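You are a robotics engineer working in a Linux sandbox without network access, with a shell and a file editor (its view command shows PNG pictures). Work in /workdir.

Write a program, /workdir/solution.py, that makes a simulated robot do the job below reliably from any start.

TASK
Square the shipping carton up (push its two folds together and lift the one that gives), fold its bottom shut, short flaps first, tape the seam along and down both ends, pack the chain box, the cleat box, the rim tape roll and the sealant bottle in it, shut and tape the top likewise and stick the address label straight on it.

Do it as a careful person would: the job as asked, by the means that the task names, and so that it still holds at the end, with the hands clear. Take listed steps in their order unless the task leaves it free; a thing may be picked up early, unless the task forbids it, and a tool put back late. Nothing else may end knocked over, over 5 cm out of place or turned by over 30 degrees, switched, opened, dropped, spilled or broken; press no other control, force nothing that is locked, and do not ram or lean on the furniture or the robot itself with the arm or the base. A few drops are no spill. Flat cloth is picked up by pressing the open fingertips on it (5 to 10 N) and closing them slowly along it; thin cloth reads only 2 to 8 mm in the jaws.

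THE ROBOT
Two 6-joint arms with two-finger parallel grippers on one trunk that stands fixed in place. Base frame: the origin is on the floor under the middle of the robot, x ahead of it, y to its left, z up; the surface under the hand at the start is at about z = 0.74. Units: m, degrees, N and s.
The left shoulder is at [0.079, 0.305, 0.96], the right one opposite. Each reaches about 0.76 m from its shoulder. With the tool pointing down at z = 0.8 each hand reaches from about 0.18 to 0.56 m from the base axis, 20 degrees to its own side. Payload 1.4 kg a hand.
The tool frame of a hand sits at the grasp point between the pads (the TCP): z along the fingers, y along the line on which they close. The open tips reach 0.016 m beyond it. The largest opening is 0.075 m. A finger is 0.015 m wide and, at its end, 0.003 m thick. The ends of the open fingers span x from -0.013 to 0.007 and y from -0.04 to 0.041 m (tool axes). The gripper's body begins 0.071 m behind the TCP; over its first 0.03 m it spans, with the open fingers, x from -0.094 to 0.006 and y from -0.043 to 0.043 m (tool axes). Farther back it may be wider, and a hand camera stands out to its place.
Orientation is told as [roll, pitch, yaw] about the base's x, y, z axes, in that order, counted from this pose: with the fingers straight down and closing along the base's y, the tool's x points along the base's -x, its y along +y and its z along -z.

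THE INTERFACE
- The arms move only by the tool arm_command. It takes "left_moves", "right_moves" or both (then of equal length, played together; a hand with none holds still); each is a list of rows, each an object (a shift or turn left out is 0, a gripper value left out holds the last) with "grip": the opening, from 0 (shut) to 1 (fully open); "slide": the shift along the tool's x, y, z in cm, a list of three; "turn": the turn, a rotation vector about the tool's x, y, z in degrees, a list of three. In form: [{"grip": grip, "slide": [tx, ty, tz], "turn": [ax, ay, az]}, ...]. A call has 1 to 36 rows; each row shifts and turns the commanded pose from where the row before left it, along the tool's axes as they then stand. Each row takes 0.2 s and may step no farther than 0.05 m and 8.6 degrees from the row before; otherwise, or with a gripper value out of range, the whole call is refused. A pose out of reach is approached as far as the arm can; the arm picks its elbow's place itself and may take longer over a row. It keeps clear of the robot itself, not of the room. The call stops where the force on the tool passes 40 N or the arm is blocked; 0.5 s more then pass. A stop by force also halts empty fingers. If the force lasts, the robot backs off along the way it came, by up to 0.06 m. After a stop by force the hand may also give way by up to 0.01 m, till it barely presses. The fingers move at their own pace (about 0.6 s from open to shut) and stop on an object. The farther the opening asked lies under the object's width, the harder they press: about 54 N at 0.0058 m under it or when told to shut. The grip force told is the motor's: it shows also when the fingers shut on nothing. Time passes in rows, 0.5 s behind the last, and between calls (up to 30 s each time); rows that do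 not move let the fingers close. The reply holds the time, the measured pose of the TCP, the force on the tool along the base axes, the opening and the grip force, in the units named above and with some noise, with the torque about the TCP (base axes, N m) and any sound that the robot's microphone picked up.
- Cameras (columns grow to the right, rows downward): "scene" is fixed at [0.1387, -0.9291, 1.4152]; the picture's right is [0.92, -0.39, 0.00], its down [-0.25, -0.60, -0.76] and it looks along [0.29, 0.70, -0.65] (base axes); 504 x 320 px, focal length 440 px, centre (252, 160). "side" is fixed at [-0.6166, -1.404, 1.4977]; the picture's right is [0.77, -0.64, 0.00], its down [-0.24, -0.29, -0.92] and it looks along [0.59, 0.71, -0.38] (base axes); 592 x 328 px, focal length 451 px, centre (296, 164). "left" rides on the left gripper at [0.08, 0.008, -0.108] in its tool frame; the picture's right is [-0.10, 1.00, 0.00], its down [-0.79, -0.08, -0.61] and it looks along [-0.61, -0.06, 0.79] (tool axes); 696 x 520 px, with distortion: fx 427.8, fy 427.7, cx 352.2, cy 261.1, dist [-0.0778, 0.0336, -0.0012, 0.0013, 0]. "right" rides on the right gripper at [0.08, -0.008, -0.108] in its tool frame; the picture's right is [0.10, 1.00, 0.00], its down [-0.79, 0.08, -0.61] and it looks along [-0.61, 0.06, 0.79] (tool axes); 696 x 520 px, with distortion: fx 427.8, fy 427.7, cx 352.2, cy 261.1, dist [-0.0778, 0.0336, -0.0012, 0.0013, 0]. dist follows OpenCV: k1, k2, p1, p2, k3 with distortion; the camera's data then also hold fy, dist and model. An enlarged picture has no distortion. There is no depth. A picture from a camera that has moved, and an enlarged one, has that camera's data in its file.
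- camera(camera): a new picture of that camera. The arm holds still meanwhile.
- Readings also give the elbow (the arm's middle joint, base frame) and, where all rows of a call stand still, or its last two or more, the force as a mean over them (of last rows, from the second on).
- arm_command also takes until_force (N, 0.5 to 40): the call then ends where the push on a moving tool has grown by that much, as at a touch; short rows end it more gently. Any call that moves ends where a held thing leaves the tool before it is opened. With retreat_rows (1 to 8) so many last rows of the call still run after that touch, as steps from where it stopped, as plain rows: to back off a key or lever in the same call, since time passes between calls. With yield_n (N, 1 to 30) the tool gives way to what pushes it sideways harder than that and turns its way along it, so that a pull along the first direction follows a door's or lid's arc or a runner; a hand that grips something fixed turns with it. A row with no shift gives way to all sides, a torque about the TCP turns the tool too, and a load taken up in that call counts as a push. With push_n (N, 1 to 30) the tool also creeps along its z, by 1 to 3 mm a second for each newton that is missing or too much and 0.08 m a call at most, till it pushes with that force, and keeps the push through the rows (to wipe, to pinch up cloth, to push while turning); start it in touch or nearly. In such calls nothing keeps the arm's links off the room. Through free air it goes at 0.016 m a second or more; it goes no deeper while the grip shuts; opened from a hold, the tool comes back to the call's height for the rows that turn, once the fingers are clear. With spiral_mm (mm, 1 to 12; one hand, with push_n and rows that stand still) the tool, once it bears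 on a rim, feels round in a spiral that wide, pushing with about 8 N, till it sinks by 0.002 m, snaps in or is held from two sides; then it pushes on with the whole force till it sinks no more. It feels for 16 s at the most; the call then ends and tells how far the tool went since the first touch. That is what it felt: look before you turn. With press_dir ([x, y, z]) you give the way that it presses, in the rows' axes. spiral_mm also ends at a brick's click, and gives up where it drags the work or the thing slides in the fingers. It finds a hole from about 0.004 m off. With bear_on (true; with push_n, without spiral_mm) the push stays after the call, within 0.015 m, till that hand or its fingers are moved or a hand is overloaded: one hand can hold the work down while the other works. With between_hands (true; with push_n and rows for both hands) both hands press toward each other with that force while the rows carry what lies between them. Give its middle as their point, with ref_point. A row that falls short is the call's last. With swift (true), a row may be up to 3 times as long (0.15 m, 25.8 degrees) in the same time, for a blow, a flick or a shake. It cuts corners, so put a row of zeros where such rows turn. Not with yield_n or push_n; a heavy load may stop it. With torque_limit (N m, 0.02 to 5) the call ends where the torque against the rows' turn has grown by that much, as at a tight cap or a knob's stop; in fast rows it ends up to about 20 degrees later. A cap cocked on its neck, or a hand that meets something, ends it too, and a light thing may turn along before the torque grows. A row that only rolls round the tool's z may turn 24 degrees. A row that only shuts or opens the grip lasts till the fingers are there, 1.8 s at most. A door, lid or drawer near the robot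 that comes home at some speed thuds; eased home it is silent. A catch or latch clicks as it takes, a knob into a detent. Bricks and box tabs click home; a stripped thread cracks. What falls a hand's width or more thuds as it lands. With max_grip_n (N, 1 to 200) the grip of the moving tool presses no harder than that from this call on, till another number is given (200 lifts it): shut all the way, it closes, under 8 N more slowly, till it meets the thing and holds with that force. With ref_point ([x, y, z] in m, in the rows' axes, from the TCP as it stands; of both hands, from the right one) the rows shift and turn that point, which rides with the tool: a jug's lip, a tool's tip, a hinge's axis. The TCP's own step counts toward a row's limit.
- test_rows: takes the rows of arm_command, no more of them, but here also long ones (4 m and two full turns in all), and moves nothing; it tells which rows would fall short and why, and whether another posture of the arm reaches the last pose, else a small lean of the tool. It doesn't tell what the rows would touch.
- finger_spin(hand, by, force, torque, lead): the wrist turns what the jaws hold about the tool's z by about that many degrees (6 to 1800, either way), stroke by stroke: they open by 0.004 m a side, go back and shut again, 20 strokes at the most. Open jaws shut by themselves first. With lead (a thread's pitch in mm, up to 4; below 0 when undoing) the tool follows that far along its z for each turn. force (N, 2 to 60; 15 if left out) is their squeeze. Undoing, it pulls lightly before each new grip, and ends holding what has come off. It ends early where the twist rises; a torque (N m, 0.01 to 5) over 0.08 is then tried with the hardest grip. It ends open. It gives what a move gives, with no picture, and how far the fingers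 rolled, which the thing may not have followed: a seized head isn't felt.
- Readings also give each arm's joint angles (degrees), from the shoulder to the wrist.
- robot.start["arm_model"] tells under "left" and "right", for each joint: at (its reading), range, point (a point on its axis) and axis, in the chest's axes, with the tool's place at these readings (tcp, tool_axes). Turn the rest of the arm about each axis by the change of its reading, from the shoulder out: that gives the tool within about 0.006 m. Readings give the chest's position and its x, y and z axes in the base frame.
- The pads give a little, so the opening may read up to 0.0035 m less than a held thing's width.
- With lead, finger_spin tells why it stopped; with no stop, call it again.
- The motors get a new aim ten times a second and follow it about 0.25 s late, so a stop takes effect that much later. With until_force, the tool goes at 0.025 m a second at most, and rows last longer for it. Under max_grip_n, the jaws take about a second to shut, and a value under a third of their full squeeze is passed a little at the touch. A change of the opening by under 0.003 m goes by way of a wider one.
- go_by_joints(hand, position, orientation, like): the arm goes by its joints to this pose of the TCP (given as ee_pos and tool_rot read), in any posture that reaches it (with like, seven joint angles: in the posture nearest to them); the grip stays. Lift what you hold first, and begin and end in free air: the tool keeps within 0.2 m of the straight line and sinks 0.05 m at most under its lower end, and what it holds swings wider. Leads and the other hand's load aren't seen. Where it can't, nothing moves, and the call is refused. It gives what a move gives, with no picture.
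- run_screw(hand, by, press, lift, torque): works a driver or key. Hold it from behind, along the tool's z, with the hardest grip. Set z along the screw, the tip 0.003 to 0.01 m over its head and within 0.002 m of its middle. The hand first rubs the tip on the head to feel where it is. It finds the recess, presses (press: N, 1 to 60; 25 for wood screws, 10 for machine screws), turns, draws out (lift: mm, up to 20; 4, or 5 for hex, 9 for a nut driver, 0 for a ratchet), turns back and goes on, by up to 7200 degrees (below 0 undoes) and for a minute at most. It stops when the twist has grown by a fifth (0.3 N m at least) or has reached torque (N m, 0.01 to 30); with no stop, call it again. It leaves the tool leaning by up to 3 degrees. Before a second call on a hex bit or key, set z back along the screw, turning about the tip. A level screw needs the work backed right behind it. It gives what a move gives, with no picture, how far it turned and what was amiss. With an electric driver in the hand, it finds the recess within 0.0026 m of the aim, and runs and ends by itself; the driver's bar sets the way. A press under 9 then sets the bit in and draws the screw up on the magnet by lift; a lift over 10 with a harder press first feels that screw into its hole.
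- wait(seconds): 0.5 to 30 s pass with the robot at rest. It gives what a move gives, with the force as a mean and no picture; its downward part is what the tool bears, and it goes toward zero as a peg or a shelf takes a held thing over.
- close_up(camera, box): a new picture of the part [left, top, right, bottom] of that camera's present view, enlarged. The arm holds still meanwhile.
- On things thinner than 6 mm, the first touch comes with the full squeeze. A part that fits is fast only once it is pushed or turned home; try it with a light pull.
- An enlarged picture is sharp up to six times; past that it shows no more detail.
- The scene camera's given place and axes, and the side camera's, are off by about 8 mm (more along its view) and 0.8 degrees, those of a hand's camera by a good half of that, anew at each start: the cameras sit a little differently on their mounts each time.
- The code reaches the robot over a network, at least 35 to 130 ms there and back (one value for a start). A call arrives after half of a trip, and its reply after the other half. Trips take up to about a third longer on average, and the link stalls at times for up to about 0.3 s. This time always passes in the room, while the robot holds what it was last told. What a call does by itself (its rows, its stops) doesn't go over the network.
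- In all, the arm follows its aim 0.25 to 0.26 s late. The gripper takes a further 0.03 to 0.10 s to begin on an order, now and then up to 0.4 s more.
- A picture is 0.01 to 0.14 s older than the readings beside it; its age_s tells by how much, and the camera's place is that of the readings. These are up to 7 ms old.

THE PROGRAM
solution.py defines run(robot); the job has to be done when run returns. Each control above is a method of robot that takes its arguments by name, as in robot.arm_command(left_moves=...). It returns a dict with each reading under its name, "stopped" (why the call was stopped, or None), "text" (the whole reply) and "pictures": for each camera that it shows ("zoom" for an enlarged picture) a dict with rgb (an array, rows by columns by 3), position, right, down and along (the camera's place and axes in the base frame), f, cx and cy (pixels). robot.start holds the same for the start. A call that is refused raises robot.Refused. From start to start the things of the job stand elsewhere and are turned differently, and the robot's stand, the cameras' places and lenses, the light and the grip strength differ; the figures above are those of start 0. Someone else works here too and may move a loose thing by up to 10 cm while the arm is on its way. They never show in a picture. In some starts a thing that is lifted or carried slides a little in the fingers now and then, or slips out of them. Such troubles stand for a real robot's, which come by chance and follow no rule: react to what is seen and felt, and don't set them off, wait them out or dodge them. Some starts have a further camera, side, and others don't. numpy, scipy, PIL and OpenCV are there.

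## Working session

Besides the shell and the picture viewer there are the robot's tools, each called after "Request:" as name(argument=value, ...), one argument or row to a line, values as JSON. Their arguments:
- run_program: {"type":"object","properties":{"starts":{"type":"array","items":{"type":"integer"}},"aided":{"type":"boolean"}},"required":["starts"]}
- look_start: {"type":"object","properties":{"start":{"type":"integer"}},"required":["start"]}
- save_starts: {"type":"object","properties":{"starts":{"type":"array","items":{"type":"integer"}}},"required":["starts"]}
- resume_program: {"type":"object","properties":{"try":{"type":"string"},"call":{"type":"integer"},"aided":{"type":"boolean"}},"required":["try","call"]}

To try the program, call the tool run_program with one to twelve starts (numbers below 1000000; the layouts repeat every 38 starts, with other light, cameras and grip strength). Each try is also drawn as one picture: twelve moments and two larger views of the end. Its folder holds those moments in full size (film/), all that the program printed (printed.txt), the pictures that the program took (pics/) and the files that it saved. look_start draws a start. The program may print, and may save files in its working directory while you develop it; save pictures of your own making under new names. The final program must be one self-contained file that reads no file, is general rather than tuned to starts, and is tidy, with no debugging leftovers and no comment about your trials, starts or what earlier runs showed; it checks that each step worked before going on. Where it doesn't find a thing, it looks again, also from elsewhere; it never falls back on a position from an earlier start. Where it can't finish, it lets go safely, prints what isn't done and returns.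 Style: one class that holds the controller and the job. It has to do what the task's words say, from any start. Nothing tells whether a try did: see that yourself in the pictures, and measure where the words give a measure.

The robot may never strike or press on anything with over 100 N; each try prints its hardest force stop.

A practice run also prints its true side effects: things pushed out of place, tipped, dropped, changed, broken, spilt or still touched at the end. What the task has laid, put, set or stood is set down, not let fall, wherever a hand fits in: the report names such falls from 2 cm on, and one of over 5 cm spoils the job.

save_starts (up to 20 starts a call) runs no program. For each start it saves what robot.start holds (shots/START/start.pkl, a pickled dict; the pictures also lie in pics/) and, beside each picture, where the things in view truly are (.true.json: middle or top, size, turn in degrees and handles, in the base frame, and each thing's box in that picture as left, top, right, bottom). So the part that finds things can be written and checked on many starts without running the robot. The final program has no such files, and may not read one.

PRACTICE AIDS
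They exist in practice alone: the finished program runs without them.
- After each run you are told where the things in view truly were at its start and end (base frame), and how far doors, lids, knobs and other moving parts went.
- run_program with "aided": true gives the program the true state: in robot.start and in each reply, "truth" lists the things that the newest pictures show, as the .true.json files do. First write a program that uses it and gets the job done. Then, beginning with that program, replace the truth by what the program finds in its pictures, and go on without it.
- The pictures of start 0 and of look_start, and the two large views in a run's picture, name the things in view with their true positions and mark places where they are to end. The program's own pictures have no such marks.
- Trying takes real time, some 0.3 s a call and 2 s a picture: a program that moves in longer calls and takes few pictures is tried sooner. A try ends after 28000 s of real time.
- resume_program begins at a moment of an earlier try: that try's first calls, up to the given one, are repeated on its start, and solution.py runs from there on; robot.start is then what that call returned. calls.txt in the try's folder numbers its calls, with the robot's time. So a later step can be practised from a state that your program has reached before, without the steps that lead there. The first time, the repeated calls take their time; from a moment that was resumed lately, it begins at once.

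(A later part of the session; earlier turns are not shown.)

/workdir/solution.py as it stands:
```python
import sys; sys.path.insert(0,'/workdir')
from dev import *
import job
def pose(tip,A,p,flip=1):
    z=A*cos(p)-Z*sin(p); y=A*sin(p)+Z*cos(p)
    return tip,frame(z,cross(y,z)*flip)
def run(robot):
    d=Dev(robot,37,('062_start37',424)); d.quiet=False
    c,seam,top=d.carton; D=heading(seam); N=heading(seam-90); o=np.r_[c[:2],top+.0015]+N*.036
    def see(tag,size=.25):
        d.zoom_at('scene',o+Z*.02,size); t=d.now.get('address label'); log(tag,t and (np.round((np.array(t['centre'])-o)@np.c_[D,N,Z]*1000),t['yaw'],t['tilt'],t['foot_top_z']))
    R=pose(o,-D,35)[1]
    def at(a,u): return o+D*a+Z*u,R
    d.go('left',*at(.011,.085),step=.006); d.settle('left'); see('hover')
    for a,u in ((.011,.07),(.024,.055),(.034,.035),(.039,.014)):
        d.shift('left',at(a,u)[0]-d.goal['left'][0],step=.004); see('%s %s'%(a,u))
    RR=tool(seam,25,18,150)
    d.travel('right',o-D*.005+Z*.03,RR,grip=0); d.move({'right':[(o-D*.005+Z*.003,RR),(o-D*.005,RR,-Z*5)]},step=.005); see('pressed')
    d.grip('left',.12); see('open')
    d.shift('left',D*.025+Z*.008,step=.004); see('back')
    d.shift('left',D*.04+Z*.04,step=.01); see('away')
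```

```bash
cd /workdir; sed -n 420,880p job.py
```

```text
        return self.go(hand, point + by, axes, force, **options)

    def lag(self, hand, way):
        """How far the hand lags behind its goal along this way, and the force that would make up for it."""
        lag = (self.goal[hand][0] - self.pose(hand)[0]) @ way
        return lag, lag / np.sum((self.levers(hand, self.joints(hand))[0] @ way) ** 2 / STIFFNESS)

    def settle(self, hand, within=0.002):
        """Makes up for sag and friction till the hand is where it is meant to be."""
        for _ in range(3):
            point, axes, force = self.goal[hand]
            miss = point - self.pose(hand)[0]
            if not within < np.linalg.norm(miss) < 0.03:
                break
            levers = self.levers(hand, self.joints(hand))[0]
            self.go(hand, point, axes, force + np.linalg.solve(levers.T @ (levers / STIFFNESS[:, None]), miss))

    def grip(self, hand, opening, **options):
        self.call('arm_command', **{hand + '_moves': [{'grip': opening}]}, **options)

    def obstacles(self, but=None):
        boxes = [(np.array([0.6, 0, TABLE - 0.05]), np.eye(3), np.array([0.45, 1.5, 0.05])),
                 *(box for name, box in self.things.items() if name != but)]
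        if self.carton:
            centre, seam, top = self.carton
            for long in (False, True):
                for hand in HANDS:
                    hinge, out = self.hinge(hand, long)
                    width, angle = LONG if long else SHORT, self.flaps[hand, long]
                    along = Z * cos(angle) - out * sin(angle)
                    boxes.append((hinge - Z * (top - TABLE) / 2, frame(Z, out), np.array([BOARD, width, (top - TABLE) / 2])))
                    boxes.append((hinge + along * FLAP / 2, frame(along, out + Z), np.array([BOARD, width, FLAP / 2])))
        return [np.array(part) for part in zip(*boxes)]

    def body(self, hand, opening=None):
        return np.vstack([hand_balls(self.opening(hand) if opening is None else opening), self.cargo[hand]])

    def balls(self, hand, q, body):
        return arm_balls(hand, q, body) + np.r_[self.errors[hand][12:] / 1000, 0]

    def route(self, hand, end, opening):
        """Joint angles along a way from the hand's goal to the joint angles end that keeps clear of everything."""
        def room(q):
            balls = self.balls(hand, q, body)
            return min(box_gaps(balls, boxes).min(), ball_gap(balls, other)), balls[0, :3]

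        def clear(way, wanted):
            for q in way[self.random.permutation(len(way))]:
                gap, at = room(q)
                if gap < min(wanted, *(g - 0.002 + 0.25 * np.linalg.norm(at - p) for g, p in ends)):
                    return False
            return True

        def through(knots):
            return np.vstack([np.linspace(a, b, 2 + int(np.abs((b - a) * reach).max() / 1.5))[1:] for a, b in zip(knots, knots[1:])])

        partner = HANDS[hand == 'left']
        body, boxes, reach = self.body(hand, opening), self.obstacles(), np.array([1, 1, 0.8, 0.5, 0.4, 0.2])
        other = self.balls(partner, self.solve(partner, *self.goal[partner][:2])[0], self.body(partner))
        start = self.solve(hand, *self.goal[hand][:2])[0]
        ends = [room(start), room(end)]
        for wanted in (0.03, 0.015, 0.005):
            best, shortest = None, np.inf
            for attempt in range(1500):
                stops = [[], [0.5], [0.1, 0.9], [0.05, 0.5, 0.95]][attempt and 1 + attempt % 3]
                spread = min(0.03 * attempt + 2, 25) / reach
                knots = [start, *(np.clip(start + (end - start) * a + self.random.normal(0, spread * min(a, 1 - a) ** 0.5),
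                                          LOW + [8, 8, 30, 8, 12, 8], HIGH - [8, 8, 8, 8, 12, 8]) for a in stops), end]
                length = np.linalg.norm(np.diff(knots, axis=0) * reach, axis=1).sum()
                if length < shortest and clear(through(knots), wanted):
                    best, shortest, found = through(knots), length, attempt
                if best is not None and (found == 0 or attempt > found + 150):
                    break
            if best is not None:
                return best
        raise Trouble(f'the {hand} arm finds no clear way')

    def travel(self, hand, point, axes, grip=None, **options):
        """Goes through free air to this pose."""
        end, margin = self.solve(hand, np.asarray(point, float), axes)
        if margin < -3:
            raise Trouble(f'the {hand} arm cannot reach far enough')
        way = self.route(hand, end, None if grip is None else max(grip * 0.075, self.opening(hand)))
        return self.move({hand: [self.place(hand, q) for q in way[::-2][::-1]]}, step=0.045, swing=8,
                         grip=None if grip is None else {hand: grip}, **options)

    # ---- seeing ----

    def camera_place(self, view, errors=None):
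        errors = self.errors[view.camera] if errors is None else errors
        if view.camera not in HANDS:
            return view.position + errors[6:9] / 1000, spin(errors[9:12]) @ view.axes
        _, _, tcp, axes = forward(view.camera, view.joints + errors[:6])
        return tcp + errors[12:] / 1000 + axes @ (view.position + errors[6:9] / 1000), axes @ spin(errors[9:12]) @ view.axes

    def view_of(self, camera, picture):
        """A picture made ready for measuring: its lens, its place, what the robot hides in it and its colours."""
        view = SimpleNamespace(
            camera=camera, rgb=picture['rgb'], position=np.array(picture['position']), joints=None,
            axes=Rotation.from_matrix(np.column_stack([picture[k] for k in ('right', 'down', 'along')])).as_matrix(),
            focal=np.array([picture['f'], picture.get('fy', picture['f'])]), centre=np.array([picture['cx'], picture['cy']]) - 0.5,
            distortion=picture.get('dist', [0] * 4)[:4], free=np.full(picture['rgb'].shape[:2], 255, np.uint8))
        if camera in HANDS:
            tcp, axes = self.read_pose(camera)
            view.joints, view.position, view.axes = inverse(camera, tcp, axes)[0], (view.position - tcp) @ axes, axes.T @ view.axes
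        place = self.camera_place(view)
        for hand in HANDS:
            q = self.joints(hand)
            balls, points = self.balls(hand, q, hand_balls(self.opening(hand))), forward(hand, q)[0]
            groups = np.split(balls, [12, 24, 36, 40, 45, 47]) + [np.c_[points[1:3], [0.05] * 2]]
            for group in groups[:3 if hand == camera else None]:
                group = group[(group[:, :3] - place[0]) @ place[1][:, 2] > 0.02]
                rim = np.array([place[1] @ heading(a) for a in range(0, 360, 45)])
                if len(group):
                    swell = group[:, 3, None, None] + (0.001 if hand == camera else 0.008)
                    paint(view.free, pixels(view, place, (group[:, None, :3] + swell * rim).reshape(-1, 3)), 0)
        logs = np.log(cv2.GaussianBlur(view.rgb.astype(np.float32), (0, 0), 0.7) + 5)
        tint = np.array([logs[..., 0] - logs[..., 1], logs[..., 2] - logs[..., 1]])
        grey = (np.hypot(*tint) < 0.27) & (view.free > 0) & (logs[..., 1] > 3.7) & (logs.max(2) < 5.5)
        view.tint = (tint - np.median(tint[:, grey], axis=1)[:, None, None] if grey.any() else tint).astype(np.float16)
        spots = pixels(view, place, block(np.arange(0.32, 0.58, 0.005), np.arange(-0.6, 0.5, 0.005), [TABLE]))[None]
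        table = sample(view.rgb, spots)[sample(grey.astype(np.uint8), spots) > 0]
        view.brightness = float(np.median(table if len(table) > 50 else view.rgb))
        return view

    def search(self, name, guess, views, reach, turns):
        """The pose near a guess, shifted within reach and turned, at which the thing's colours match the views best."""
        corners = solids(name, guess)[0]
        size = np.linalg.norm(corners - guess[:3], axis=1).max()
        cell = max(size / 25, 0.003)
        height, half = (corners[:, 2].max() * 2 + corners[:, 2].min()) / 3, int((size * 1.5 + 0.02) / cell)
        steps = np.arange(-half - int(reach / cell), half + int(reach / cell) + 1) * cell
        plane = block(guess[0] + steps, guess[1] + steps, [height]).reshape(len(steps), -1, 3)
        scores = np.zeros((len(turns), len(steps) - 2 * half, len(steps) - 2 * half))
        for view in views:
            place = self.camera_place(view)
            spots = pixels(view, place, plane)
            seen = (sample(colour_map(view, SHAPES[name][0]), spots) - 0.3) * (sample(view.free, spots) > 200)
            for score, by in zip(scores, turns):
                corners, parts = solids(name, np.r_[guess[:3], guess[3] + by, guess[4:]])
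                rays = corners - place[0]
                shadow = place[0] + rays * (height - place[0][2]) / np.minimum(rays[:, 2:], -0.02)
                image = render((2 * half + 1,) * 2, (shadow - guess[:3])[:, 1::-1] / cell + half, corners, parts, place[0])
                inside = (image == 2).astype(np.float32)
                around = np.maximum(cv2.dilate(inside, np.ones((7, 7))), image == 1) - inside
                weights = inside / max(inside.sum(), 1) - 0.6 * around / max(around.sum(), 1)
                score += cv2.matchTemplate(seen.astype(np.float32), weights.astype(np.float32), cv2.TM_CCORR)
        k, i, j = np.unravel_index(scores.argmax(), scores.shape)
        return np.r_[guess[0] + steps[i + half], guess[1] + steps[j + half], guess[2], guess[3] + turns[k], guess[4:]]

    def sight(self, name, pose, view, reach):
        """Finds the thing's outline in a view, within reach (metres) of where this pose would put it."""
        place = self.camera_place(view)
        corners, parts = solids(name, pose)
        spots = pixels(view, place, corners)
        scale = view.focal[0] / np.linalg.norm(pose[:3] - place[0])
        image = render(view.free.shape, spots, corners, parts, place[0])
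        pieces = [(0, 1, 0.5)]
        for a, b, _ in (part for part in parts if part[2]):
            hull = a + cv2.convexHull(spots[a:b].astype(np.float32), returnPoints=False)[:, 0]
            for i, j in zip(hull, np.roll(hull, -1)):
                count = int(min(np.linalg.norm(spots[j] - spots[i]) / 7 + 0.7, 60))
                pieces += [(i, j, (k + 0.5) / count) for k in range(count)]
        first, second, share = (np.array(column) for column in zip(*pieces))
        mix = np.zeros((len(share), len(corners)))
        mix[range(len(share)), first], mix[range(len(share)), second] = 1 - share, share
        at, normals = pixels(view, place, mix @ corners), (spots[second] - spots[first]) @ [[0, -1], [1, 0]]
        normals /= np.linalg.norm(normals, axis=1, keepdims=True) + 1e-9
        span = max(reach * scale, 2.5)
        steps = np.arange(-int(2 * span) - 4, int(2 * span) + 5) / 2
        lines = at[:, None] + normals[:, None] * steps[:, None]
        shown = sample(image, at[:, None] + normals[:, None] * [[-1.5], [2]]) == 2
        free = sample(view.free, lines) > 250
        visible = shown[:, 0] & ~shown[:, 1] & free[:, np.abs(steps) <= 3].all(1)
        slope = -gaussian_filter1d(sample(colour_map(view, SHAPES[name][0]), lines), 2, axis=1, order=1, mode='nearest')
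        slope *= cv2.erode(free.astype(np.uint8), np.ones((1, 7))) * (np.abs(steps) <= span)
        best = np.clip((slope * np.exp(-0.5 * (steps / span) ** 2)).argmax(1), 2, len(steps) - 3)
        peak = np.take_along_axis(slope, best[:, None] + np.arange(-2, 3), 1).clip(1e-9) ** 2
        found = visible & (peak[:, 2] > 0.035 ** 2)
        at = at + normals * (steps[best] + peak @ np.arange(-2, 3) / peak.sum(1) / 2)[:, None]
        return SimpleNamespace(view=view, mix=mix[found], at=at[found], normals=normals[found], visible=visible.sum(),
                               noise=max(span / 5, 0.0008 * scale, 0.7))

    def adjust(self, name, pose, guess, doubt, sights, cameras=()):
        """Fits the pose, and the models of these cameras, to outlines; gives the pose, its uncertainty and the share that fits."""
        def misses(values):
            errors = {**self.errors, **dict(zip(cameras, values[len(pose):].reshape(-1, 15)))}
            corners = solids(name, values[:len(pose)])[0]
            return np.concatenate([((pixels(s.view, self.camera_place(s.view, errors[s.view.camera]), s.mix @ corners) - s.at)
                                    * s.normals).sum(1) / s.noise for s in sights])

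        values = np.concatenate([pose, *(self.errors[camera] for camera in cameras)])
        usual = np.r_[guess, np.zeros(15 * len(cameras))]
        spread = np.concatenate([doubt, *(ARM_DOUBT if camera in HANDS else FIXED_DOUBT for camera in cameras)])
        units = np.diag(spread)[spread > 0]
        for lenience in (30, 8, 3, 1.5) if cameras else (3, 1.5):
            miss = misses(values)
            slopes = np.array([misses(values + 0.001 * u) - miss for u in units]) / 0.001
            weights = 0.2 / (1 + (miss / lenience) ** 2) ** 2
            spreads = np.linalg.inv(slopes * weights @ slopes.T + np.eye(len(units)))
            values = values - spreads @ (slopes @ (weights * miss) + (values - usual)[spread > 0] / spread[spread > 0]) @ units
        self.errors.update(zip(cameras, values[len(pose):].reshape(-1, 15)))
        share = (np.abs(misses(values)) < 2).sum() / max(sum(s.visible for s in sights), 12)
        return values[:len(pose)], np.sqrt(np.diag(units.T @ spreads @ units))[:len(pose)], share

    def refine(self, name, guess, doubt, views, reaches=(0.012, 0.006, 0.003)):
        pose = guess
        for reach in reaches:
            pose, unsure, share = self.adjust(name, pose, guess, doubt, [self.sight(name, pose, view, reach) for view in views])
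        return pose, unsure, share

    def calibrate(self, pose, views):
        """Works out from views of the flat carton how the arms and cameras differ from what they tell."""
        name, doubt, sights = 'flat carton', np.array([0.05, 0.05, 0, 10, 0, 0]), []
        for view in views:
            own = self.search(name, pose, [view], 0.06, range(-10, 11, 2))
            own, _, share = self.refine(name, own, np.array([0.02, 0.02, 0.01, 3, 3, 3]), [view], (0.02, 0.012, 0.006, 0.003))
            if share > 0.5:
                sights.append(self.sight(name, own, view, 0.003))
        for _ in range(2):
            pose, _, share = self.adjust(name, pose, pose, doubt, sights, tuple(self.errors))
            sights = [self.sight(name, pose, view, 0.004) for view in views]
        return pose, share

    # ---- the carton ----

    def stand_up(self, hinge, bearing, length):
        """Pinches the upper flap of the lying carton (its hinge, and the way from there to the far end) and stands it on the spot."""
        def way(side, first):
            poses = []
            for a, b, lift, tilt, pitch in STANDING_UP:
                along = heading(bearing + (SEAM - 90 - bearing) * b)
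                axes = frame(along * cos(max(pitch, first)) - Z * sin(max(pitch, first)), cross(along, Z) * side)
                at = (start + (end - start) * a + along * (width * sin(tilt) - length * cos(tilt))
                      + Z * (lift + length * sin(tilt) + width * cos(tilt)))
                poses.append((at - (axes[:, 2] if tilt else along) * 0.048, axes))
            return [(poses[0][0] - poses[0][1][:, 2] * 0.06, poses[0][1]), *poses]

        width = 2 * SHORT
        start, end = hinge + heading(bearing) * length - Z * width, SPOT - heading(SEAM - 90) * SHORT
        self.work_with('right', NONE)
        poses = max((way(side, first) for first in (30, 35, 40) for side in (1, -1)), key=lambda w: min(self.margin('right', w), 12))
        self.travel('right', *poses[0], grip=0.8)
        self.go('right', *poses[1], step=0.012)
        self.grip('right', 0)
        self.move({'right': poses[2:]}, step=0.015, swing=4)
        self.grip('right', 0.45)
        self.shift('right', -self.goal['right'][1][:, 2] * 0.055)
        self.work_with('right', TIP)

    def lay_down(self):
        """Takes the carton between two fingertips, off its middle, so that it swings onto its side as it is lifted."""
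        def pivot(hand, across, height, force, away=0.):
            out = heading(seam) * SIDE[hand]
            return (centre + heading(seam - 90) * across + Z * height + out * (LONG + 0.004 + away),
                    tool(seam, *PIVOT_LEANS[hand]), -out * force)

        centre, seam, _ = self.carton
        for hand in HANDS:
            self.travel(hand, *pivot(hand, -0.04, 0.118, 0, 0.025)[:2], grip=0)
        self.move({hand: [pivot(hand, *stage) for stage in LAYING_DOWN] for hand in HANDS}, step=0.007)

    def hinge(self, hand, long):
        """Middle of the hinge of this hand's long or short flap, and the way outwards there."""
        centre, seam, top = self.carton
        out = heading(seam - 90 * long) * SIDE[hand]
        return np.r_[centre[:2], top - 0.004 * (not long)] + out * (SHORT if long else LONG), out

    def on_flap(self, hand, long, angle, force=0., away=0.004, radius=0.057):
        """Pose and force of a fingertip on the outside of this hand's long or short flap."""
        seam = self.carton[1]
        hinge, out = self.hinge(hand, long)
        along, normal = Z * cos(angle) - out * sin(angle), out * cos(angle) + Z * sin(angle)
        aside = heading(seam - 90) * 0.005 * (not long)
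        return (hinge + aside + along * radius + normal * away,
                tool(seam, *blend((LONG_LEANS if long else SHORT_LEANS)[hand], angle)), -normal * force)

    def fold(self, long, hands, last):
        """Folds flaps step by step, pushing as hard as they need. A hand without a flap backs the wall across from it."""
        extra = dict.fromkeys(hands, 0)
        for angle in (0, 10, 20, 29, *np.linspace(40, last, last // 14)):
            usual = (6.5 if long else 4.7) * min(angle / 22, 1)
            for _ in range(6):
                ways = {hand: [self.on_flap(hand, long, angle, usual + extra[hand])] for hand in hands}
                for backer in set(HANDS) - set(hands):
                    out = self.hinge(backer, long)[1]
                    ways[backer] = [self.on_flap(backer, long, 0, ways[hands[0]][0][2] @ out, radius=-0.012)]
                self.move(ways, step=0.008)
                self.angles('BW')
                lags = []
                for hand in hands:
                    lag, missing = self.lag(hand, self.on_flap(hand, long, angle, 1)[2])
                    extra[hand] = np.clip(extra[hand] + missing, -min(usual, 2), 7 * (angle > 0))
                    lags.append(lag)
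                if max(lags) < 0.005 or angle == 0:
                    break
            else:
                raise Trouble('a flap does not give')
        self.call('wait', seconds=9)
        rest = 0.6 * last
        self.move({hand: [*(self.on_flap(hand, long, rest + (last - rest) * a, usual * a) for a in (0.75, 0.5, 0.25, 0)),
                          self.on_flap(hand, long, rest - 8, away=0.014)] for hand in hands}, step=0.012)
        self.flaps.update({(hand, long): rest for hand in hands})
        for backer in set(HANDS) - set(hands):
            self.go(backer, *self.on_flap(backer, long, 0, away=0.03, radius=0)[:2])

    def shut(self):
        for hand in HANDS:
            self.travel(hand, *self.on_flap(hand, False, 0, away=0.022)[:2], grip=0, max_grip_n=200)
        self.fold(False, HANDS, 148)
        for hand, backer in (HANDS, HANDS[::-1]):
            self.travel(hand, *self.on_flap(hand, True, 0, away=0.022)[:2])
            self.travel(backer, *self.on_flap(backer, True, 0, away=0.022, radius=-0.012)[:2])
            self.fold(True, [hand], 88)

    # ---- the goods ----

    @staticmethod
    def hold(name, foot, yaw, lean, offset=0., sideways=0):
        """Pose of the fingertips that hold one of the goods by its top."""
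        depth = GOODS[name][2] - 0.01 * max(sin(lean), 0) + 0.02 * abs(sin(sideways)) / 2
        return foot + Z * (2 * GOODS[name][0][2] - depth) + heading(yaw) * offset, tool(yaw, lean, sideways, 0)

    def fit(self, hand, name, pose):
        """How well the open hand fits here: in millimetres of room or degrees of reach, whichever is less."""
        q, margin = self.solve(hand, *pose)
        margin = min(margin, self.solve(hand, pose[0] + Z * 0.05, pose[1])[1]) - 5
        if margin < 0:
            return margin - 20
        return min(margin, box_gaps(self.balls(hand, q, hand_balls(self.span(name))), self.obstacles(name)).min() * 1000)

    @staticmethod
    def span(name):
        return min(2 * GOODS[name][0][1] + 0.018, 0.075)

    def yaws(self, name):
        """The ways that the hand may be turned to take one of the goods."""
        _, axes, half = self.things[name]
        return range(0, 360, 15) if half[0] == half[1] else azimuth(axes[:, 0]) + np.array([0, 180])

    def foot(self, name):
        return np.r_[self.things[name][0][:2], TABLE]

    def carry(self, hand, name, take, put, over, fall):
        """Takes one of the goods at one pose and sets it down at another, coming in from over it."""
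        half, weight, _ = GOODS[name]
        self.travel(hand, take[0] + Z * 0.05, take[1], grip=self.span(name) / 0.075)
        self.go(hand, take[0] + Z * 0.02, step=0.012)
        self.settle(hand)
        self.shift(hand, -Z * 0.02, step=0.008)
        self.grip(hand, 0, max_grip_n=25)
        centre, axes, _ = self.things.pop(name)
        middle = TIP + (centre - take[0]) @ take[1]
        self.load[hand] = weight, middle
        self.cargo[hand] = np.array([[*middle + (axes * half) @ side @ take[1], min(half)]
                                     for side in np.vstack([np.eye(3), -np.eye(3)]) * (1 - min(half) / half)])
        self.go(hand, take[0] + Z * 0.06, step=0.015)
        self.travel(hand, put[0] + Z * over, put[1])
        self.settle(hand)
        self.shift(hand, -Z * (over - fall - 0.015), step=0.012)
        self.settle(hand)
        self.shift(hand, -Z * 0.015, step=0.006)
        self.load[hand], self.cargo[hand] = (0, NONE), np.zeros((0, 4))
        self.move({hand: [self.goal[hand]]}, grip={hand: (self.opening(hand) + 0.009) / 0.075})
        self.go(hand, put[0] + Z * over, step=0.012)

    def pack(self, name):
        along, across, lean, camera, offset = PACKING[name]
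        centre, seam, _ = self.carton
        tip = centre + heading(seam) * along + heading(seam - 90) * across + Z * 0.008
        put = self.hold(name, tip - heading(seam + camera) * offset, seam + camera, lean, offset)
        take = max((self.hold(name, self.foot(name), yaw, lean, offset) for yaw in self.yaws(name)),
                   key=lambda pose: self.fit('right', name, pose))
        self.carry('right', name, take, put, 0.185, 0.004 if name == 'sealant bottle' else 0.028)

    def set_aside(self, hand, name, foot, yaw):
        def worth(way):
            grasp, lean, sideways, end = way
            return (min(self.fit(hand, name, self.hold(name, self.foot(name), grasp, lean, 0, sideways)),
                        self.fit(hand, name, self.hold(name, foot, end, lean)), 8) - abs(sideways) / 8 - abs(lean) / 30)

        half = GOODS[name][0]
        ends = range(0, 360, 45) if half[0] == half[1] else (yaw, yaw + 180)
        grasp, lean, sideways, end = max(itertools.product(self.yaws(name), (-30, -15, 0, 15), (0, -15, 15, -30, 30), ends), key=worth)
        self.carry(hand, name, self.hold(name, self.foot(name), grasp, lean, 0, sideways), self.hold(name, foot, end, lean), 0.06, 0.001)
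        self.things[name] = foot + Z * half[2], turn(Z, yaw), half

    # ---- the tape gun ----

    def take_gun(self, centre, yaw):
        lying = turn(Z, yaw)
        at, axes = centre + lying @ GUN_GRASP, turn(Z, yaw + 16) @ GUN_HOLD
        self.work_with('right', NONE)
        self.travel('right', at - axes[:, 2] * 0.08, axes, grip=1)
        self.go('right', at, step=0.01)
        self.grip('right', 0)
        self.load['right'] = 4.5, (X * 0.02 - GUN_GRASP) @ GUN_HOLD
        self.cargo['right'] = np.c_[(GUN_BALLS[:, :3] - GUN_GRASP) @ GUN_HOLD, GUN_BALLS[:, 3]]
        self.work_with('right', (ROLLER - GUN_GRASP) @ GUN_HOLD)
        self.shift('right', Z * 0.12, step=0.015)

    def gun_at(self, along, up, tilt, force=NONE):
        """Pose of the roller over the seam, from the middle of the carton's top; the handle leads by tilt."""
        centre, seam, top = self.carton
        way = heading(seam)
        x, y = -Z * cos(tilt) - way * sin(tilt), Z * sin(tilt) - way * cos(tilt)
        return np.r_[centre[:2], top + up] + way * along, np.column_stack([x, y, cross(x, y)]) @ GUN_HOLD, force

    def put_gun_back(self, centre, yaw):
        at, axes = centre + turn(Z, yaw) @ GUN_GRASP, turn(Z, yaw + 16) @ GUN_HOLD
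        self.work_with('right', NONE)
        self.travel('right', at + Z * 0.07, axes)
        self.go('right', at + Z * 0.015, step=0.01)
        self.go('right', at, step=0.005)
        self.load['right'], self.cargo['right'] = (0, NONE), np.zeros((0, 4))
        self.go('right', at)
        self.grip('right', 1)
        self.shift('right', -axes[:, 2] * 0.08)
        self.work_with('right', TIP)

    def hold_down(self):
        """Presses both long flaps shut with the open fingers of the left hand, near the far end of the seam."""
        centre, seam, top = self.carton
        at, axes = np.r_[centre[:2], top + 0.0015] + heading(seam) * 0.065, tool(seam, -40, 0, 0)
        self.travel('left', at + Z * 0.075, axes)
        self.grip('left', 0.7)
        self.move({'left': [(at + Z * up, axes, -Z * force) for up, force in ((0.035, 0), (0.02, 5), (0.01, 9), (0, 14))]}, step=0.005)
        self.flaps['left', True] = self.flaps['right', True] = 90

    def roll(self, *stages):
        """Leads the roller through places (along, up, tilt), pressing with (forward, downward) newtons."""
        way = heading(self.carton[1])
        return self.move({'right': [self.gun_at(along, up, tilt, way * forward - Z * down)
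                                    for along, up, tilt, forward, down in stages]}, step=0.004)

    def tape(self):
        way = heading(self.carton[1])
        self.roll((-0.13, -0.05, 15, 0, 0), (-0.1185, -0.05, 15, 0, 0), (-0.1185, -0.05, 15, 4, 0))
        self.call('wait', seconds=1)
        self.roll((-0.1185, -0.003, 15, 4, 0), (-0.118, 0.014, 15, 2, 0), (-0.1, 0.0135, 15, 1, 5), (-0.03, 0.0135, 15, 0, 5))
        at, axes, _ = self.goal['left']
        self.move({'left': [(at, axes), (at + Z * 0.03, axes), (at + Z * 0.04 + way * 0.06, axes)]}, step=0.01)
        at, axes, force = self.on_flap('left', True, 90, 12, radius=0.02)
        at = at - way * 0.02
        self.travel('left', at + Z * 0.05 + heading(self.carton[1] - 90) * 0.1, axes, grip=0)
        self.roll((0.03, 0.0135, 30, 0, 5), (0.1, 0.0135, 50, 0, 5))
        self.travel('left', at + Z * 0.03, axes)
        self.move({'left': [(at, axes), (at, axes, force)]}, step=0.006)
        self.roll((0.112, 0.0125, 50, 0, 3), (0.126, 0.008, 50, 0, 0), (0.128, -0.008, 50, 0, 0), (0.122, -0.008, 50, -3, 0),
                  (0.122, -0.05, 50, -3, 0))
        self.roll((0.122, -0.05, 20, -3, 0))
        self.roll((0.15, -0.05, 15, 0, 0), (0.17, -0.03, 15, 0, 0))
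        self.move({'left': [(at, axes), (at + Z * 0.05, axes)]}, step=0.01)
```

```bash
cd /workdir; cat dev.py off.py tmp/t1.py py l.sh s.sh; cat runs/015*37/solution.py 2>/dev/null | head -0; ls runs | tail -30
```

```text
import sys,time,pickle,builtins; sys.path.insert(0,'/workdir')
from job import *
np.set_printoptions(precision=4,suppress=True,linewidth=200)
_log=open('log.txt','w')
def log(*a): _log.write(' '.join(str(x) for x in a)+'\n'); _log.flush()
class Dev(Packer):
    quiet=False
    def __init__(s,robot,start=None,resume=None,**kw):
        s.truth={}; s.now={}; s.t0=time.time(); s.n=0; s.start=start; s.depth=0
        super().__init__(robot)
        if resume:
            name,call=resume; recs=[]
            with open(f'/workdir/runs/{name}/rec.pkl','rb') as f:
                while True:
                    try: recs.append(pickle.load(f))
                    except EOFError: break
            off=171-recs[0]['n'] if name.startswith('057') else 0
            best=[r for r in recs if r['n']+off==call][-1]
            log('resumed',best['t'],robot.start.get('t'))
            s.__dict__.update({k:v for k,v in best.items() if k not in('t','reading','t0')}); s.n=call
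        elif start is not None and kw.get('calib',True): s.calib()
        s.take(robot.start)
    def calib(s):
        s.errors={h:np.array(v) for h,v in pickle.load(open('/workdir/tmp/calib.pkl','rb'))[s.start].items() if h in HANDS}
        s.goal={h:(*s.pose(h),NONE) for h in HANDS}
    def take(s,r):
        if 'truth' in r:
            s.now={t['name'].replace('shipping carton ',''):t for t in r['truth']}; s.truth.update(s.now)
    def save(s):
        if s.reading.get('dry'): return
        with open('rec.pkl','ab') as f: pickle.dump(dict({k:v for k,v in s.__dict__.items() if k not in('robot','reading','now')},t=s.reading['t']),f)
    def call(s,control,**kw):
        r=super().call(control,**kw); s.n+=1; s.take(r); s.save(); return r
    def report(s,tag,hands):
        t='[%d %.0fs] %s'%(s.n,s.reading['t'],tag)
        for h in hands:
            p,R=s.pose(h); g=s.goal[h]
            t+=' |%s %s e%s a%.0f F%s w%.0f'%(h[0],np.round(p,3),np.round((p-g[0])*1000).astype(int),np.linalg.norm(turn_between(R,g[1])),np.round(s.felt(h)).astype(int),s.opening(h)*1000)
            with open('kdata.pkl','ab') as f: pickle.dump((h,inverse(h,*s.read_pose(h))[0],inverse(h,*s.sent[h])[0],s.reading[h+'_wrist_force'],s.reading[h+'_ft_torque']),f)
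        if s.reading.get('stopped'): t+=' STOP '+str(s.reading['stopped'])[8:70]
        for l in s.reading.get('text','').split('\n'):
            if l and not l.startswith(('t:','left_','right_','chest','left joints','right joints','stops so far','stopped in')): t+=' // '+l
        log(' '.join(t.split()).replace('[ ','['))
    def aim(s,h,p,R,F):
        q,m=s.solve(h,p,R)
        if m<s.__dict__.get('worst',(99,))[0]: s.worst=(m,h,np.round(q).astype(int))
        L,b=s.levers(h,q); s.trail=max(s.__dict__.get('trail',0),np.abs(np.degrees((L@F+b)/STIFFNESS)).max())
        return super().aim(h,p,R,F)
    def move(s,ways,*a,**kw):
        s.worst=(99,); s.trail=0; r=super().move(ways,*a,**kw); s.save()
        f=sys._getframe(1)
        while f.f_code.co_name in('go','shift','travel','move','fold','settle'): f=f.f_back
        if not s.quiet or not r: s.report(f.f_code.co_name+':%d'%f.f_lineno,ways)
        if s.worst[0]<8: log('   !! margin %.0f %s %s'%s.worst)
        if s.trail>12: log('   !! trail %.0f'%s.trail)
        return r
    watch='BTW'
    def angles(s,which=None):
        which=s.watch if which in(None,'BW') else which
        t=' '.join('%s=%.0f'%(k[0]+k.split()[1][0].upper(),v['now']) for k,v in sorted(s.now.items(),key=lambda a:a[0].split()[1:]+a[0].split()[:1]) if 'now' in v and k.split()[0] in('left','right','front','back') and k.split()[1][0].upper() in which)
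        c=s.now.get('shipping carton'); i=s.now.get('inside')
        log('    ',t,c and (c['centre'],c['yaw'],c['tilt']),i and i['top'])
    def zoom_at(s,c,p,size=0.5):
        if s.reading.get('dry'): return
        pic=pickle.load(open(f'/workdir/shots/{s.start}/start.pkl','rb'))['pictures'][c]
        d=np.array(p)-pic['position']; z=d@pic['along']; u=pic['cx']+pic['f']*(d@pic['right'])/z; v=pic['cy']+pic['f']*(d@pic['down'])/z
        H,W=pic['rgb'].shape[:2]; w=min(pic['f']*size/z/2,W/2); h=w*H/W
        u=np.clip(u,w,W-w); v=np.clip(v,h,H-h)
        return s.call('close_up',camera=c,box=[int(b) for b in (u-w,v-h,u+w,v+h)])['pictures']['zoom']
    def true_carton(s):
        """standing carton from truth"""
        T=s.now; c=T.get('shipping carton')
        W=[T[k+' wall']['centre'] for k in('left','right') if k+' wall' in T]
        yaw=c['yaw']; seam=135+wrap(yaw-135,180); n=heading(seam-90); f=np.array(c['centre'])
        if len(W)==2: ctr=np.mean(W,0)
        else: ctr=f+n*SHORT*np.sign((SPOT-f)@n)
        s.carton=(np.r_[ctr[:2],TABLE],seam,f[2]+WALL/2); log('carton',np.round(ctr,3),seam,s.carton[2])
        if not s.flaps: s.flaps={(h,l):0 for h in HANDS for l in(False,True)}
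    def true_things(s):
        for k in GOODS:
            t=s.truth[k]; s.things[k]=(np.array(t['centre']),turn(Z,t['yaw']),GOODS[k][0])
        t=s.truth['address label']; s.things['feeder']=(np.r_[t['centre'][:2],.777]+heading(t['yaw']+90)*.025,turn(Z,t['yaw']),np.array([.06,.059,.0375]))
    def where(s,*names):
        c,seam,_=s.carton
        for k in names:
            t=s.now.get(k)
            log('    ',k,t and (t['centre'],t['yaw'],t['tilt'],np.round((np.array(t['centre'])-c)@np.column_stack([heading(seam),heading(seam-90),Z])*1000)))
    def true_roller(s):
        g=s.now.get('red tape gun')
        if not g: return None
        c=np.array(g['centre']); h=np.array(g['handles'][0]); G0=s.pose('right')[1]@GUN_HOLD.T
        gz=G0[:,2]; v=h-c; v=unit(v-gz*(v@gz)); gx=turn(gz,-np.degrees(np.arctan2(.017,.09)))@-v
        return c+np.column_stack([gx,cross(gz,gx),gz])@ROLLER
    def gun(s):
        r=s.true_roller(); c,seam,top=s.carton; f=lambda p:np.round(np.array([(p-c)@heading(seam),(p-c)@heading(seam-90),p[2]-top])*1000).astype(int)
        G=s.pose('right')[1]@GUN_HOLD.T; F=s.felt('right')
        log('     roller read',f(s.pose('right')[0]),'true',None if r is None else f(r),'tilt %.0f'%np.degrees(np.arctan2(-G[:,0]@heading(seam),-G[2,0])),'F(D,N,Z)',np.round([F@heading(seam),F@heading(seam-90),F[2]],1),[(k,v) for k,v in s.now.items() if 'tape' in k and 'gun' not in k and 'rim' not in k])
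    def view(s,h,target,dist,azs=range(-180,180,15),els=(30,40,50,60),up=18):
        best=None
        for az in azs:
            for el in els:
                for roll in range(0,360,20):
                    w=heading(az)*sin(el)-Z*cos(el)
                    zc=unit([-.61,-.06*SIDE[h],.79]); xc=np.array([-.1*SIDE[h],1,0]); C=frame(zc,xc); C=C@turn(X,up)
                    R=turn(w,roll)@frame(w,heading(az-90))@C.T
                    p=np.array(target)-w*dist+R@(s.point[h]-np.array([.08,.008*SIDE[h],-.108]))
                    q,m=s.solve(h,p,R)
                    if m>0 and (best is None or m>best[0]) and box_gaps(s.balls(h,q,s.body(h)),s.obstacles()).min()>.02: best=m,p,R,az,el,roll
        log('view',best[0],best[3:]); s.travel(h,best[1],best[2]); return s.call('camera',camera=h)
    @staticmethod
    def nothing(*a): pass
"""offline helpers"""
import sys,pickle,time,json,glob; sys.path.insert(0,'/workdir'); sys.path.insert(0,'/workdir/tmp')
from job import *
from lay import things
np.set_printoptions(precision=4,suppress=True,linewidth=200)
def fake(start): return Packer(SimpleNamespace(start=start))
def draw(P,view,items,scale=1,cmap=None):
    im=view.rgb[...,::-1].copy() if cmap is None else np.dstack([(colour_map(view,cmap)*255).astype(np.uint8)]*3)
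    for c in cv2.findContours(255-view.free,cv2.RETR_LIST,cv2.CHAIN_APPROX_NONE)[0]: cv2.polylines(im,[c],True,(255,255,0),1)
    for name,pose in items:
        pl=P.camera_place(view); cs,parts=solids(name,pose); r=render(view.free.shape,pixels(view,pl,cs),cs,parts,pl[0])
        for c in cv2.findContours((r==2).astype(np.uint8),cv2.RETR_LIST,cv2.CHAIN_APPROX_NONE)[0]: cv2.polylines(im,[c],True,(255,0,255),1)
        for p in P.sight(name,pose,view,.003).at: cv2.circle(im,tuple(np.round(p).astype(int)),1,(0,255,0),-1)
    return cv2.resize(im,None,fx=scale,fy=scale,interpolation=cv2.INTER_AREA)
def sheet(ims,cols,out='/workdir/tmp/m.png'):
    h=max(i.shape[0] for i in ims); w=max(i.shape[1] for i in ims); S=np.zeros((h*-(-len(ims)//cols),w*cols,3),np.uint8)
    for k,i in enumerate(ims): S[k//cols*h:k//cols*h+i.shape[0],k%cols*w:k%cols*w+i.shape[1]]=i
    cv2.imwrite(out,S)
from off import *
CAL=pickle.load(open('tmp/calib.pkl','rb'))
for st in (37,23,10):
    c,am,out=pickle.load(open(f'runs/011_start{st}/cal.pkl','rb')); S=pickle.load(open(f'shots/{st}/start.pkl','rb')); P=fake(S)
    fixed=[P.view_of(k,S['pictures'][k]) for k in S['pictures'] if k not in HANDS]
    V=[]
    for h,r,pic in out: P.reading=r; V.append(P.view_of(h,pic))
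    true=np.r_[c['centre'][:2],TABLE,c['yaw'],0,0]; t=time.time()
    pose,share=P.calibrate(true,V+fixed); print(st,(pose-true)[[0,1,3]],share,time.time()-t)
    for k in P.errors: print(k,np.round(P.errors[k],1)); 
    for k in HANDS: print('old',np.round(CAL[st][k],1))
    if st==37: sheet([draw(P,v,[('flat carton',pose)],.65) for v in V[1:32:6]]+[draw(P,v,[('flat carton',pose)],.65,'brown') for v in V[1:14:6]],3)
    pickle.dump((P.errors,pose),open(f'tmp/full{st}.pkl','wb'))
#!/bin/bash
cd /workdir; OMP_NUM_THREADS=1 OPENBLAS_NUM_THREADS=1 PYTHONPATH=$PYTHONPATH:/workdir python3 "$@"
#!/bin/bash
cd /workdir; d=${2:-$(ls -d runs/* | tail -1)}; echo $d; cut -c1-${1:-200} $d/log.txt
#!/bin/bash
# montage of the last N pictures of the last run: s.sh N cols scale [dir]
cd /workdir; d=${4:-$(ls -d runs/* | tail -1)}; python3 mont.py tmp/m.png ${2:-2} ${3:-0.7} $(ls $d/pics/*.png | tail -${1:-4})
034_start37
035_start37
036_start37
037_start37
038_start37
039_start37
040_start37
041_start37
042_start37
043_start37
044_start37
045_start37
046_start37
047_start37
048_start37
049_start37
050_start37
051_start37
052_start37
053_start37
054_start37
055_start37
056_start37
057_start37
058_start37
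059_start37
060_start37
061_start37
062_start37
063_start37
```

```bash
cd /workdir; cat runs/015_start37/solution.py; echo ------; cat runs/021_start37/solution.py; echo -----; cat runs/062_start37/solution.py; echo ----; cat runs/063_start37/solution.py; ./py tmp/t1.py
```

```text
import sys; sys.path.insert(0,'/workdir')
from lib2 import *
from lib import print
def run(robot):
    st=which(robot); d=Dev2(robot,st)
    x,y,_=d.truth['shipping carton']['centre']
    RL=frame([0.4,-0.6,-0.7],x=[-1,0,0]); RR=frame([0.25,0.55,-0.78],x=[-1,0,0]); zr=0.7495
    d.mv(left=[d.goal['left']],right=[d.goal['right']],grip={'left':0,'right':0})
    yl,yr=y+0.111,y-0.261
    d.jump('left',*T([x,yl+0.005,0.79],RL)[:2]); d.jump('right',*T([x,yr-0.01,0.79],RR)[:2])
    d.mv(left=[T([x,yl+0.005,0.76],RL)],right=[T([x,yr-0.01,0.76],RR)],step=0.015)
    d.mv(left=[T([x,yl+0.005,0.742],RL,[0,0,-4])],right=[T([x,yr-0.01,zr],RR,[0,0,0])],step=0.003)
    for f in (6,12,20):
        d.mv(left=[T([x+0.0005*f,yl,0.742],RL,[0,-f,-6])],right=[T([x-0.0005*f,yr+0.005,zr],RR,[0,f,0])],step=0.003); d.angles()
    def arc(th,f,out=0):
        c=np.array([0,-0.21-0.15*np.cos(np.radians(th)),0.15*np.sin(np.radians(th))]); n=-unit(c)
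        R=rot(X,-0.1*th)@RR
        d.mv(str(th),left=[T([x+0.0005*f,yl,0.742],RL,[0,-f*n[1],-6])],right=[T(np.array([x-0.0005*f,y+0.102,zr-0.005])+c-n*out,R,f*n)],step=0.008); d.angles()
    for th in (8,16,25,40,60,80,100): arc(th,np.interp(th,[0,15,40,90],[20,20,12,5]))
    for th in (90,80,70,60,50): arc(th,0,0.005)
    d.r.wait(seconds=10); d.by('right',[0,0,0]); d.angles()
    d.zoom_at('side',[x,y-0.05,0.8],0.55)
------
import sys; sys.path.insert(0,'/workdir')
from lib2 import *
from lib import print
def run(robot):
    d=Dev2(robot,37,'015_start37')
    x,y=.515,-.165
    RL=frame([0.4,-0.6,-0.7],x=[-1,0,0]); RR=frame([0.25,0.55,-0.78],x=[-1,0,0])
    def C(th): return np.array([x,y+0.102-0.21-0.15*np.cos(np.radians(th)),0.7445+0.15*np.sin(np.radians(th))])
    RR=rot(X,-9)@RR
    d.mv(left=[T([x,y+.111,.742],RL,[0,-3,-5])],right=[T(C(100),RR,[0,1.5,-6])],step=0.008); d.angles()
    d.mv(left=[T([x,y+.112,.745],RL),T([x,y+.115,.755],RL),T([x-.03,y+.16,.81],RL),T([x-.1,y+.35,.93],RL)],step=.02); d.angles()
    for th,f in ((110,6),(120,4),(135,3),(145,2.5)):
        d.mv(right=[T(C(th),RR,[0,1,-f])],step=0.008); d.angles()
    d.zoom_at('side',[x,y-0.05,0.8],0.55)
    for th,f in ((130,1.5),(115,1),(100,1)):
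        d.mv(right=[T(C(th),RR,[0,0,-f])],step=0.008); d.angles()
    d.by('right',[0,0,0.04]); d.call('wait',seconds=3); d.angles()
    d.zoom_at('side',[x,y-0.05,0.8],0.55)
-----
import sys; sys.path.insert(0,'/workdir')
from dev import *
import job
def pose(tip,A,p,flip=1):
    z=A*cos(p)-Z*sin(p); y=A*sin(p)+Z*cos(p)
    return tip,frame(z,cross(y,z)*flip)
def run(robot):
    d=Dev(robot,37,('061_start37',408)); d.quiet=False
    d.call('camera',camera='scene'); d.angles('T')
    L=np.array([.59,.11,.815]); A=heading(0)
    def see(tag,p,size=.22):
        d.zoom_at('scene',p,size); t=d.now.get('address label'); log(tag,t and {k:v for k,v in t.items() if k not in('name','box')})
    tip,R=pose(L-A*.042,A,35)
    d.travel('left',tip-A*.04+Z*.005,R,grip=.4); d.settle('left'); d.shift('left',A*.025-Z*.005,step=.008); d.settle('left'); d.shift('left',A*.015,step=.005)
    see('open',tip); d.grip('left',0); see('shut',tip)
    d.go('left',tip+Z*.01-A*.003,step=.004); see('up1',tip)
    d.go('left',tip+Z*.04-A*.01,step=.006); see('up4',tip+A*.03)
    d.go('left',tip+Z*.09-A*.02,step=.01); see('up9',tip+A*.03+Z*.05,.3)
    c,seam,top=d.carton; D=heading(seam); N=heading(seam-90)
    tip,R=pose(np.r_[c[:2],top+.003]+N*.036+D*.042,-D,35)
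    d.travel('left',tip+Z*.1,R); see('over',tip+Z*.05-D*.04,.3)
----
import sys; sys.path.insert(0,'/workdir')
from dev import *
import job
def pose(tip,A,p,flip=1):
    z=A*cos(p)-Z*sin(p); y=A*sin(p)+Z*cos(p)
    return tip,frame(z,cross(y,z)*flip)
def run(robot):
    d=Dev(robot,37,('062_start37',424)); d.quiet=False
    c,seam,top=d.carton; D=heading(seam); N=heading(seam-90); o=np.r_[c[:2],top+.0015]+N*.036
    def see(tag,size=.25):
        d.zoom_at('scene',o+Z*.02,size); t=d.now.get('address label'); log(tag,t and (np.round((np.array(t['centre'])-o)@np.c_[D,N,Z]*1000),t['yaw'],t['tilt'],t['foot_top_z']))
    R=pose(o,-D,35)[1]
    def at(a,u): return o+D*a+Z*u,R
    d.go('left',*at(.011,.085),step=.006); d.settle('left'); see('hover')
    for a,u in ((.011,.07),(.024,.055),(.034,.035),(.039,.014)):
        d.shift('left',at(a,u)[0]-d.goal['left'][0],step=.004); see('%s %s'%(a,u))
    RR=tool(seam,25,18,150)
    d.travel('right',o-D*.005+Z*.03,RR,grip=0); d.move({'right':[(o-D*.005+Z*.003,RR),(o-D*.005,RR,-Z*5)]},step=.005); see('pressed')
    d.grip('left',.12); see('open')
    d.shift('left',D*.025+Z*.008,step=.004); see('back')
    d.shift('left',D*.04+Z*.04,step=.01); see('away')
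37 [-0.0131 -0.0027 -0.0871] 0.8156079854809437 5.4910569190979
scene [ 0.   0.   0.   0.   0.   0.  -0.4  0.  -4.4 -0.1  0.1  0.7  0.   0.   0. ]
right [ 0.1  0.3 -0.2  2.8  1.2 -0.3  2.7 -2.2  0.1 -0.1  0.2  0.  -0.9  0.2 -2.8]
left [ 0.4  0.8 -0.3  2.7  1.4 -4.1 -7.4 -0.9  6.2 -0.1 -0.2  0.1  1.1 -1.3 -1.1]
side [ 0.   0.   0.   0.   0.   0.  -0.2  3.2  2.1  0.   0.   0.4  0.   0.   0. ]
old [ 0.2  0.4 -0.4  3.2  1.4 -4.4  1.4  3.   9.4 -0.  -0.1  0.2 12.  -2.6 -4.3]
old [ 0.3  0.5 -0.1  2.4  1.3 -0.1 -2.9 -3.6 -2.2  0.   0.2  0.3 12.   1.3  0.1]
23 [-0.0036 -0.0059 -0.2865] 0.8133558431813919 4.381297588348389
scene [  0.    0.    0.    0.    0.    0.    7.    5.8 -11.9  -1.1   0.3   0.4   0.    0.    0. ]
right [-0.3  0.3  0.4  0.9 -0.5 -2.4 -1.9 -0.4 -1.9 -0.2 -0.4 -0.   3.5 -3.6  1.3]
left [ 0.1  0.9 -0.1 -1.6 -0.4  4.9  0.7 -2.3 -1.1  0.1 -0.3  0.  -5.6  2.2  1.8]
side [ 0.   0.   0.   0.   0.   0.  -1.4 -1.8  0.9  0.1  0.1 -0.4  0.   0.   0. ]
old [-0.   0.1  0.3 -1.5 -0.3  4.3 -1.7  0.5  1.3 -0.1  0.2 -0.1 -5.1  4.1  0.1]
old [ 0.   0.5  0.2  0.6 -0.1 -2.3 -1.8  3.5  0.3 -0.3  0.4  0.2  4.   1.8  2. ]
10 [-0.0005 -0.0052 -0.4355] 0.8101929923177815 5.051831960678101
scene [ 0.   0.   0.   0.   0.   0.   7.1 -1.2 -4.7 -0.  -0.   0.3  0.   0.   0. ]
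right [-0.4  0.7  0.  -0.2 -0.  -0.3 -6.2 -0.1 -5.2 -0.3 -0.5  0.  -1.5 -2.8  3.6]
left [-0.   0.6  0.5 -2.  -1.2  2.5 -0.4 -1.6  4.1 -0.5 -0.5  0.  -1.5  3.2  2.8]
side [ 0.   0.   0.   0.   0.   0.   1.1  0.3 -2.  -0.1  0.1  0.4  0.   0.   0. ]
old [-0.2  0.1  0.4 -1.6 -1.   2.2 -1.1 -1.8  4.1 -0.2  0.6  0.3 -3.7  4.1  0.3]
old [ 0.2  0.7 -0.6  0.3  0.3 -0.2 -1.5  6.  -0.4 -0.7  0.3  0.3 -1.  -0.2  1.9]
```

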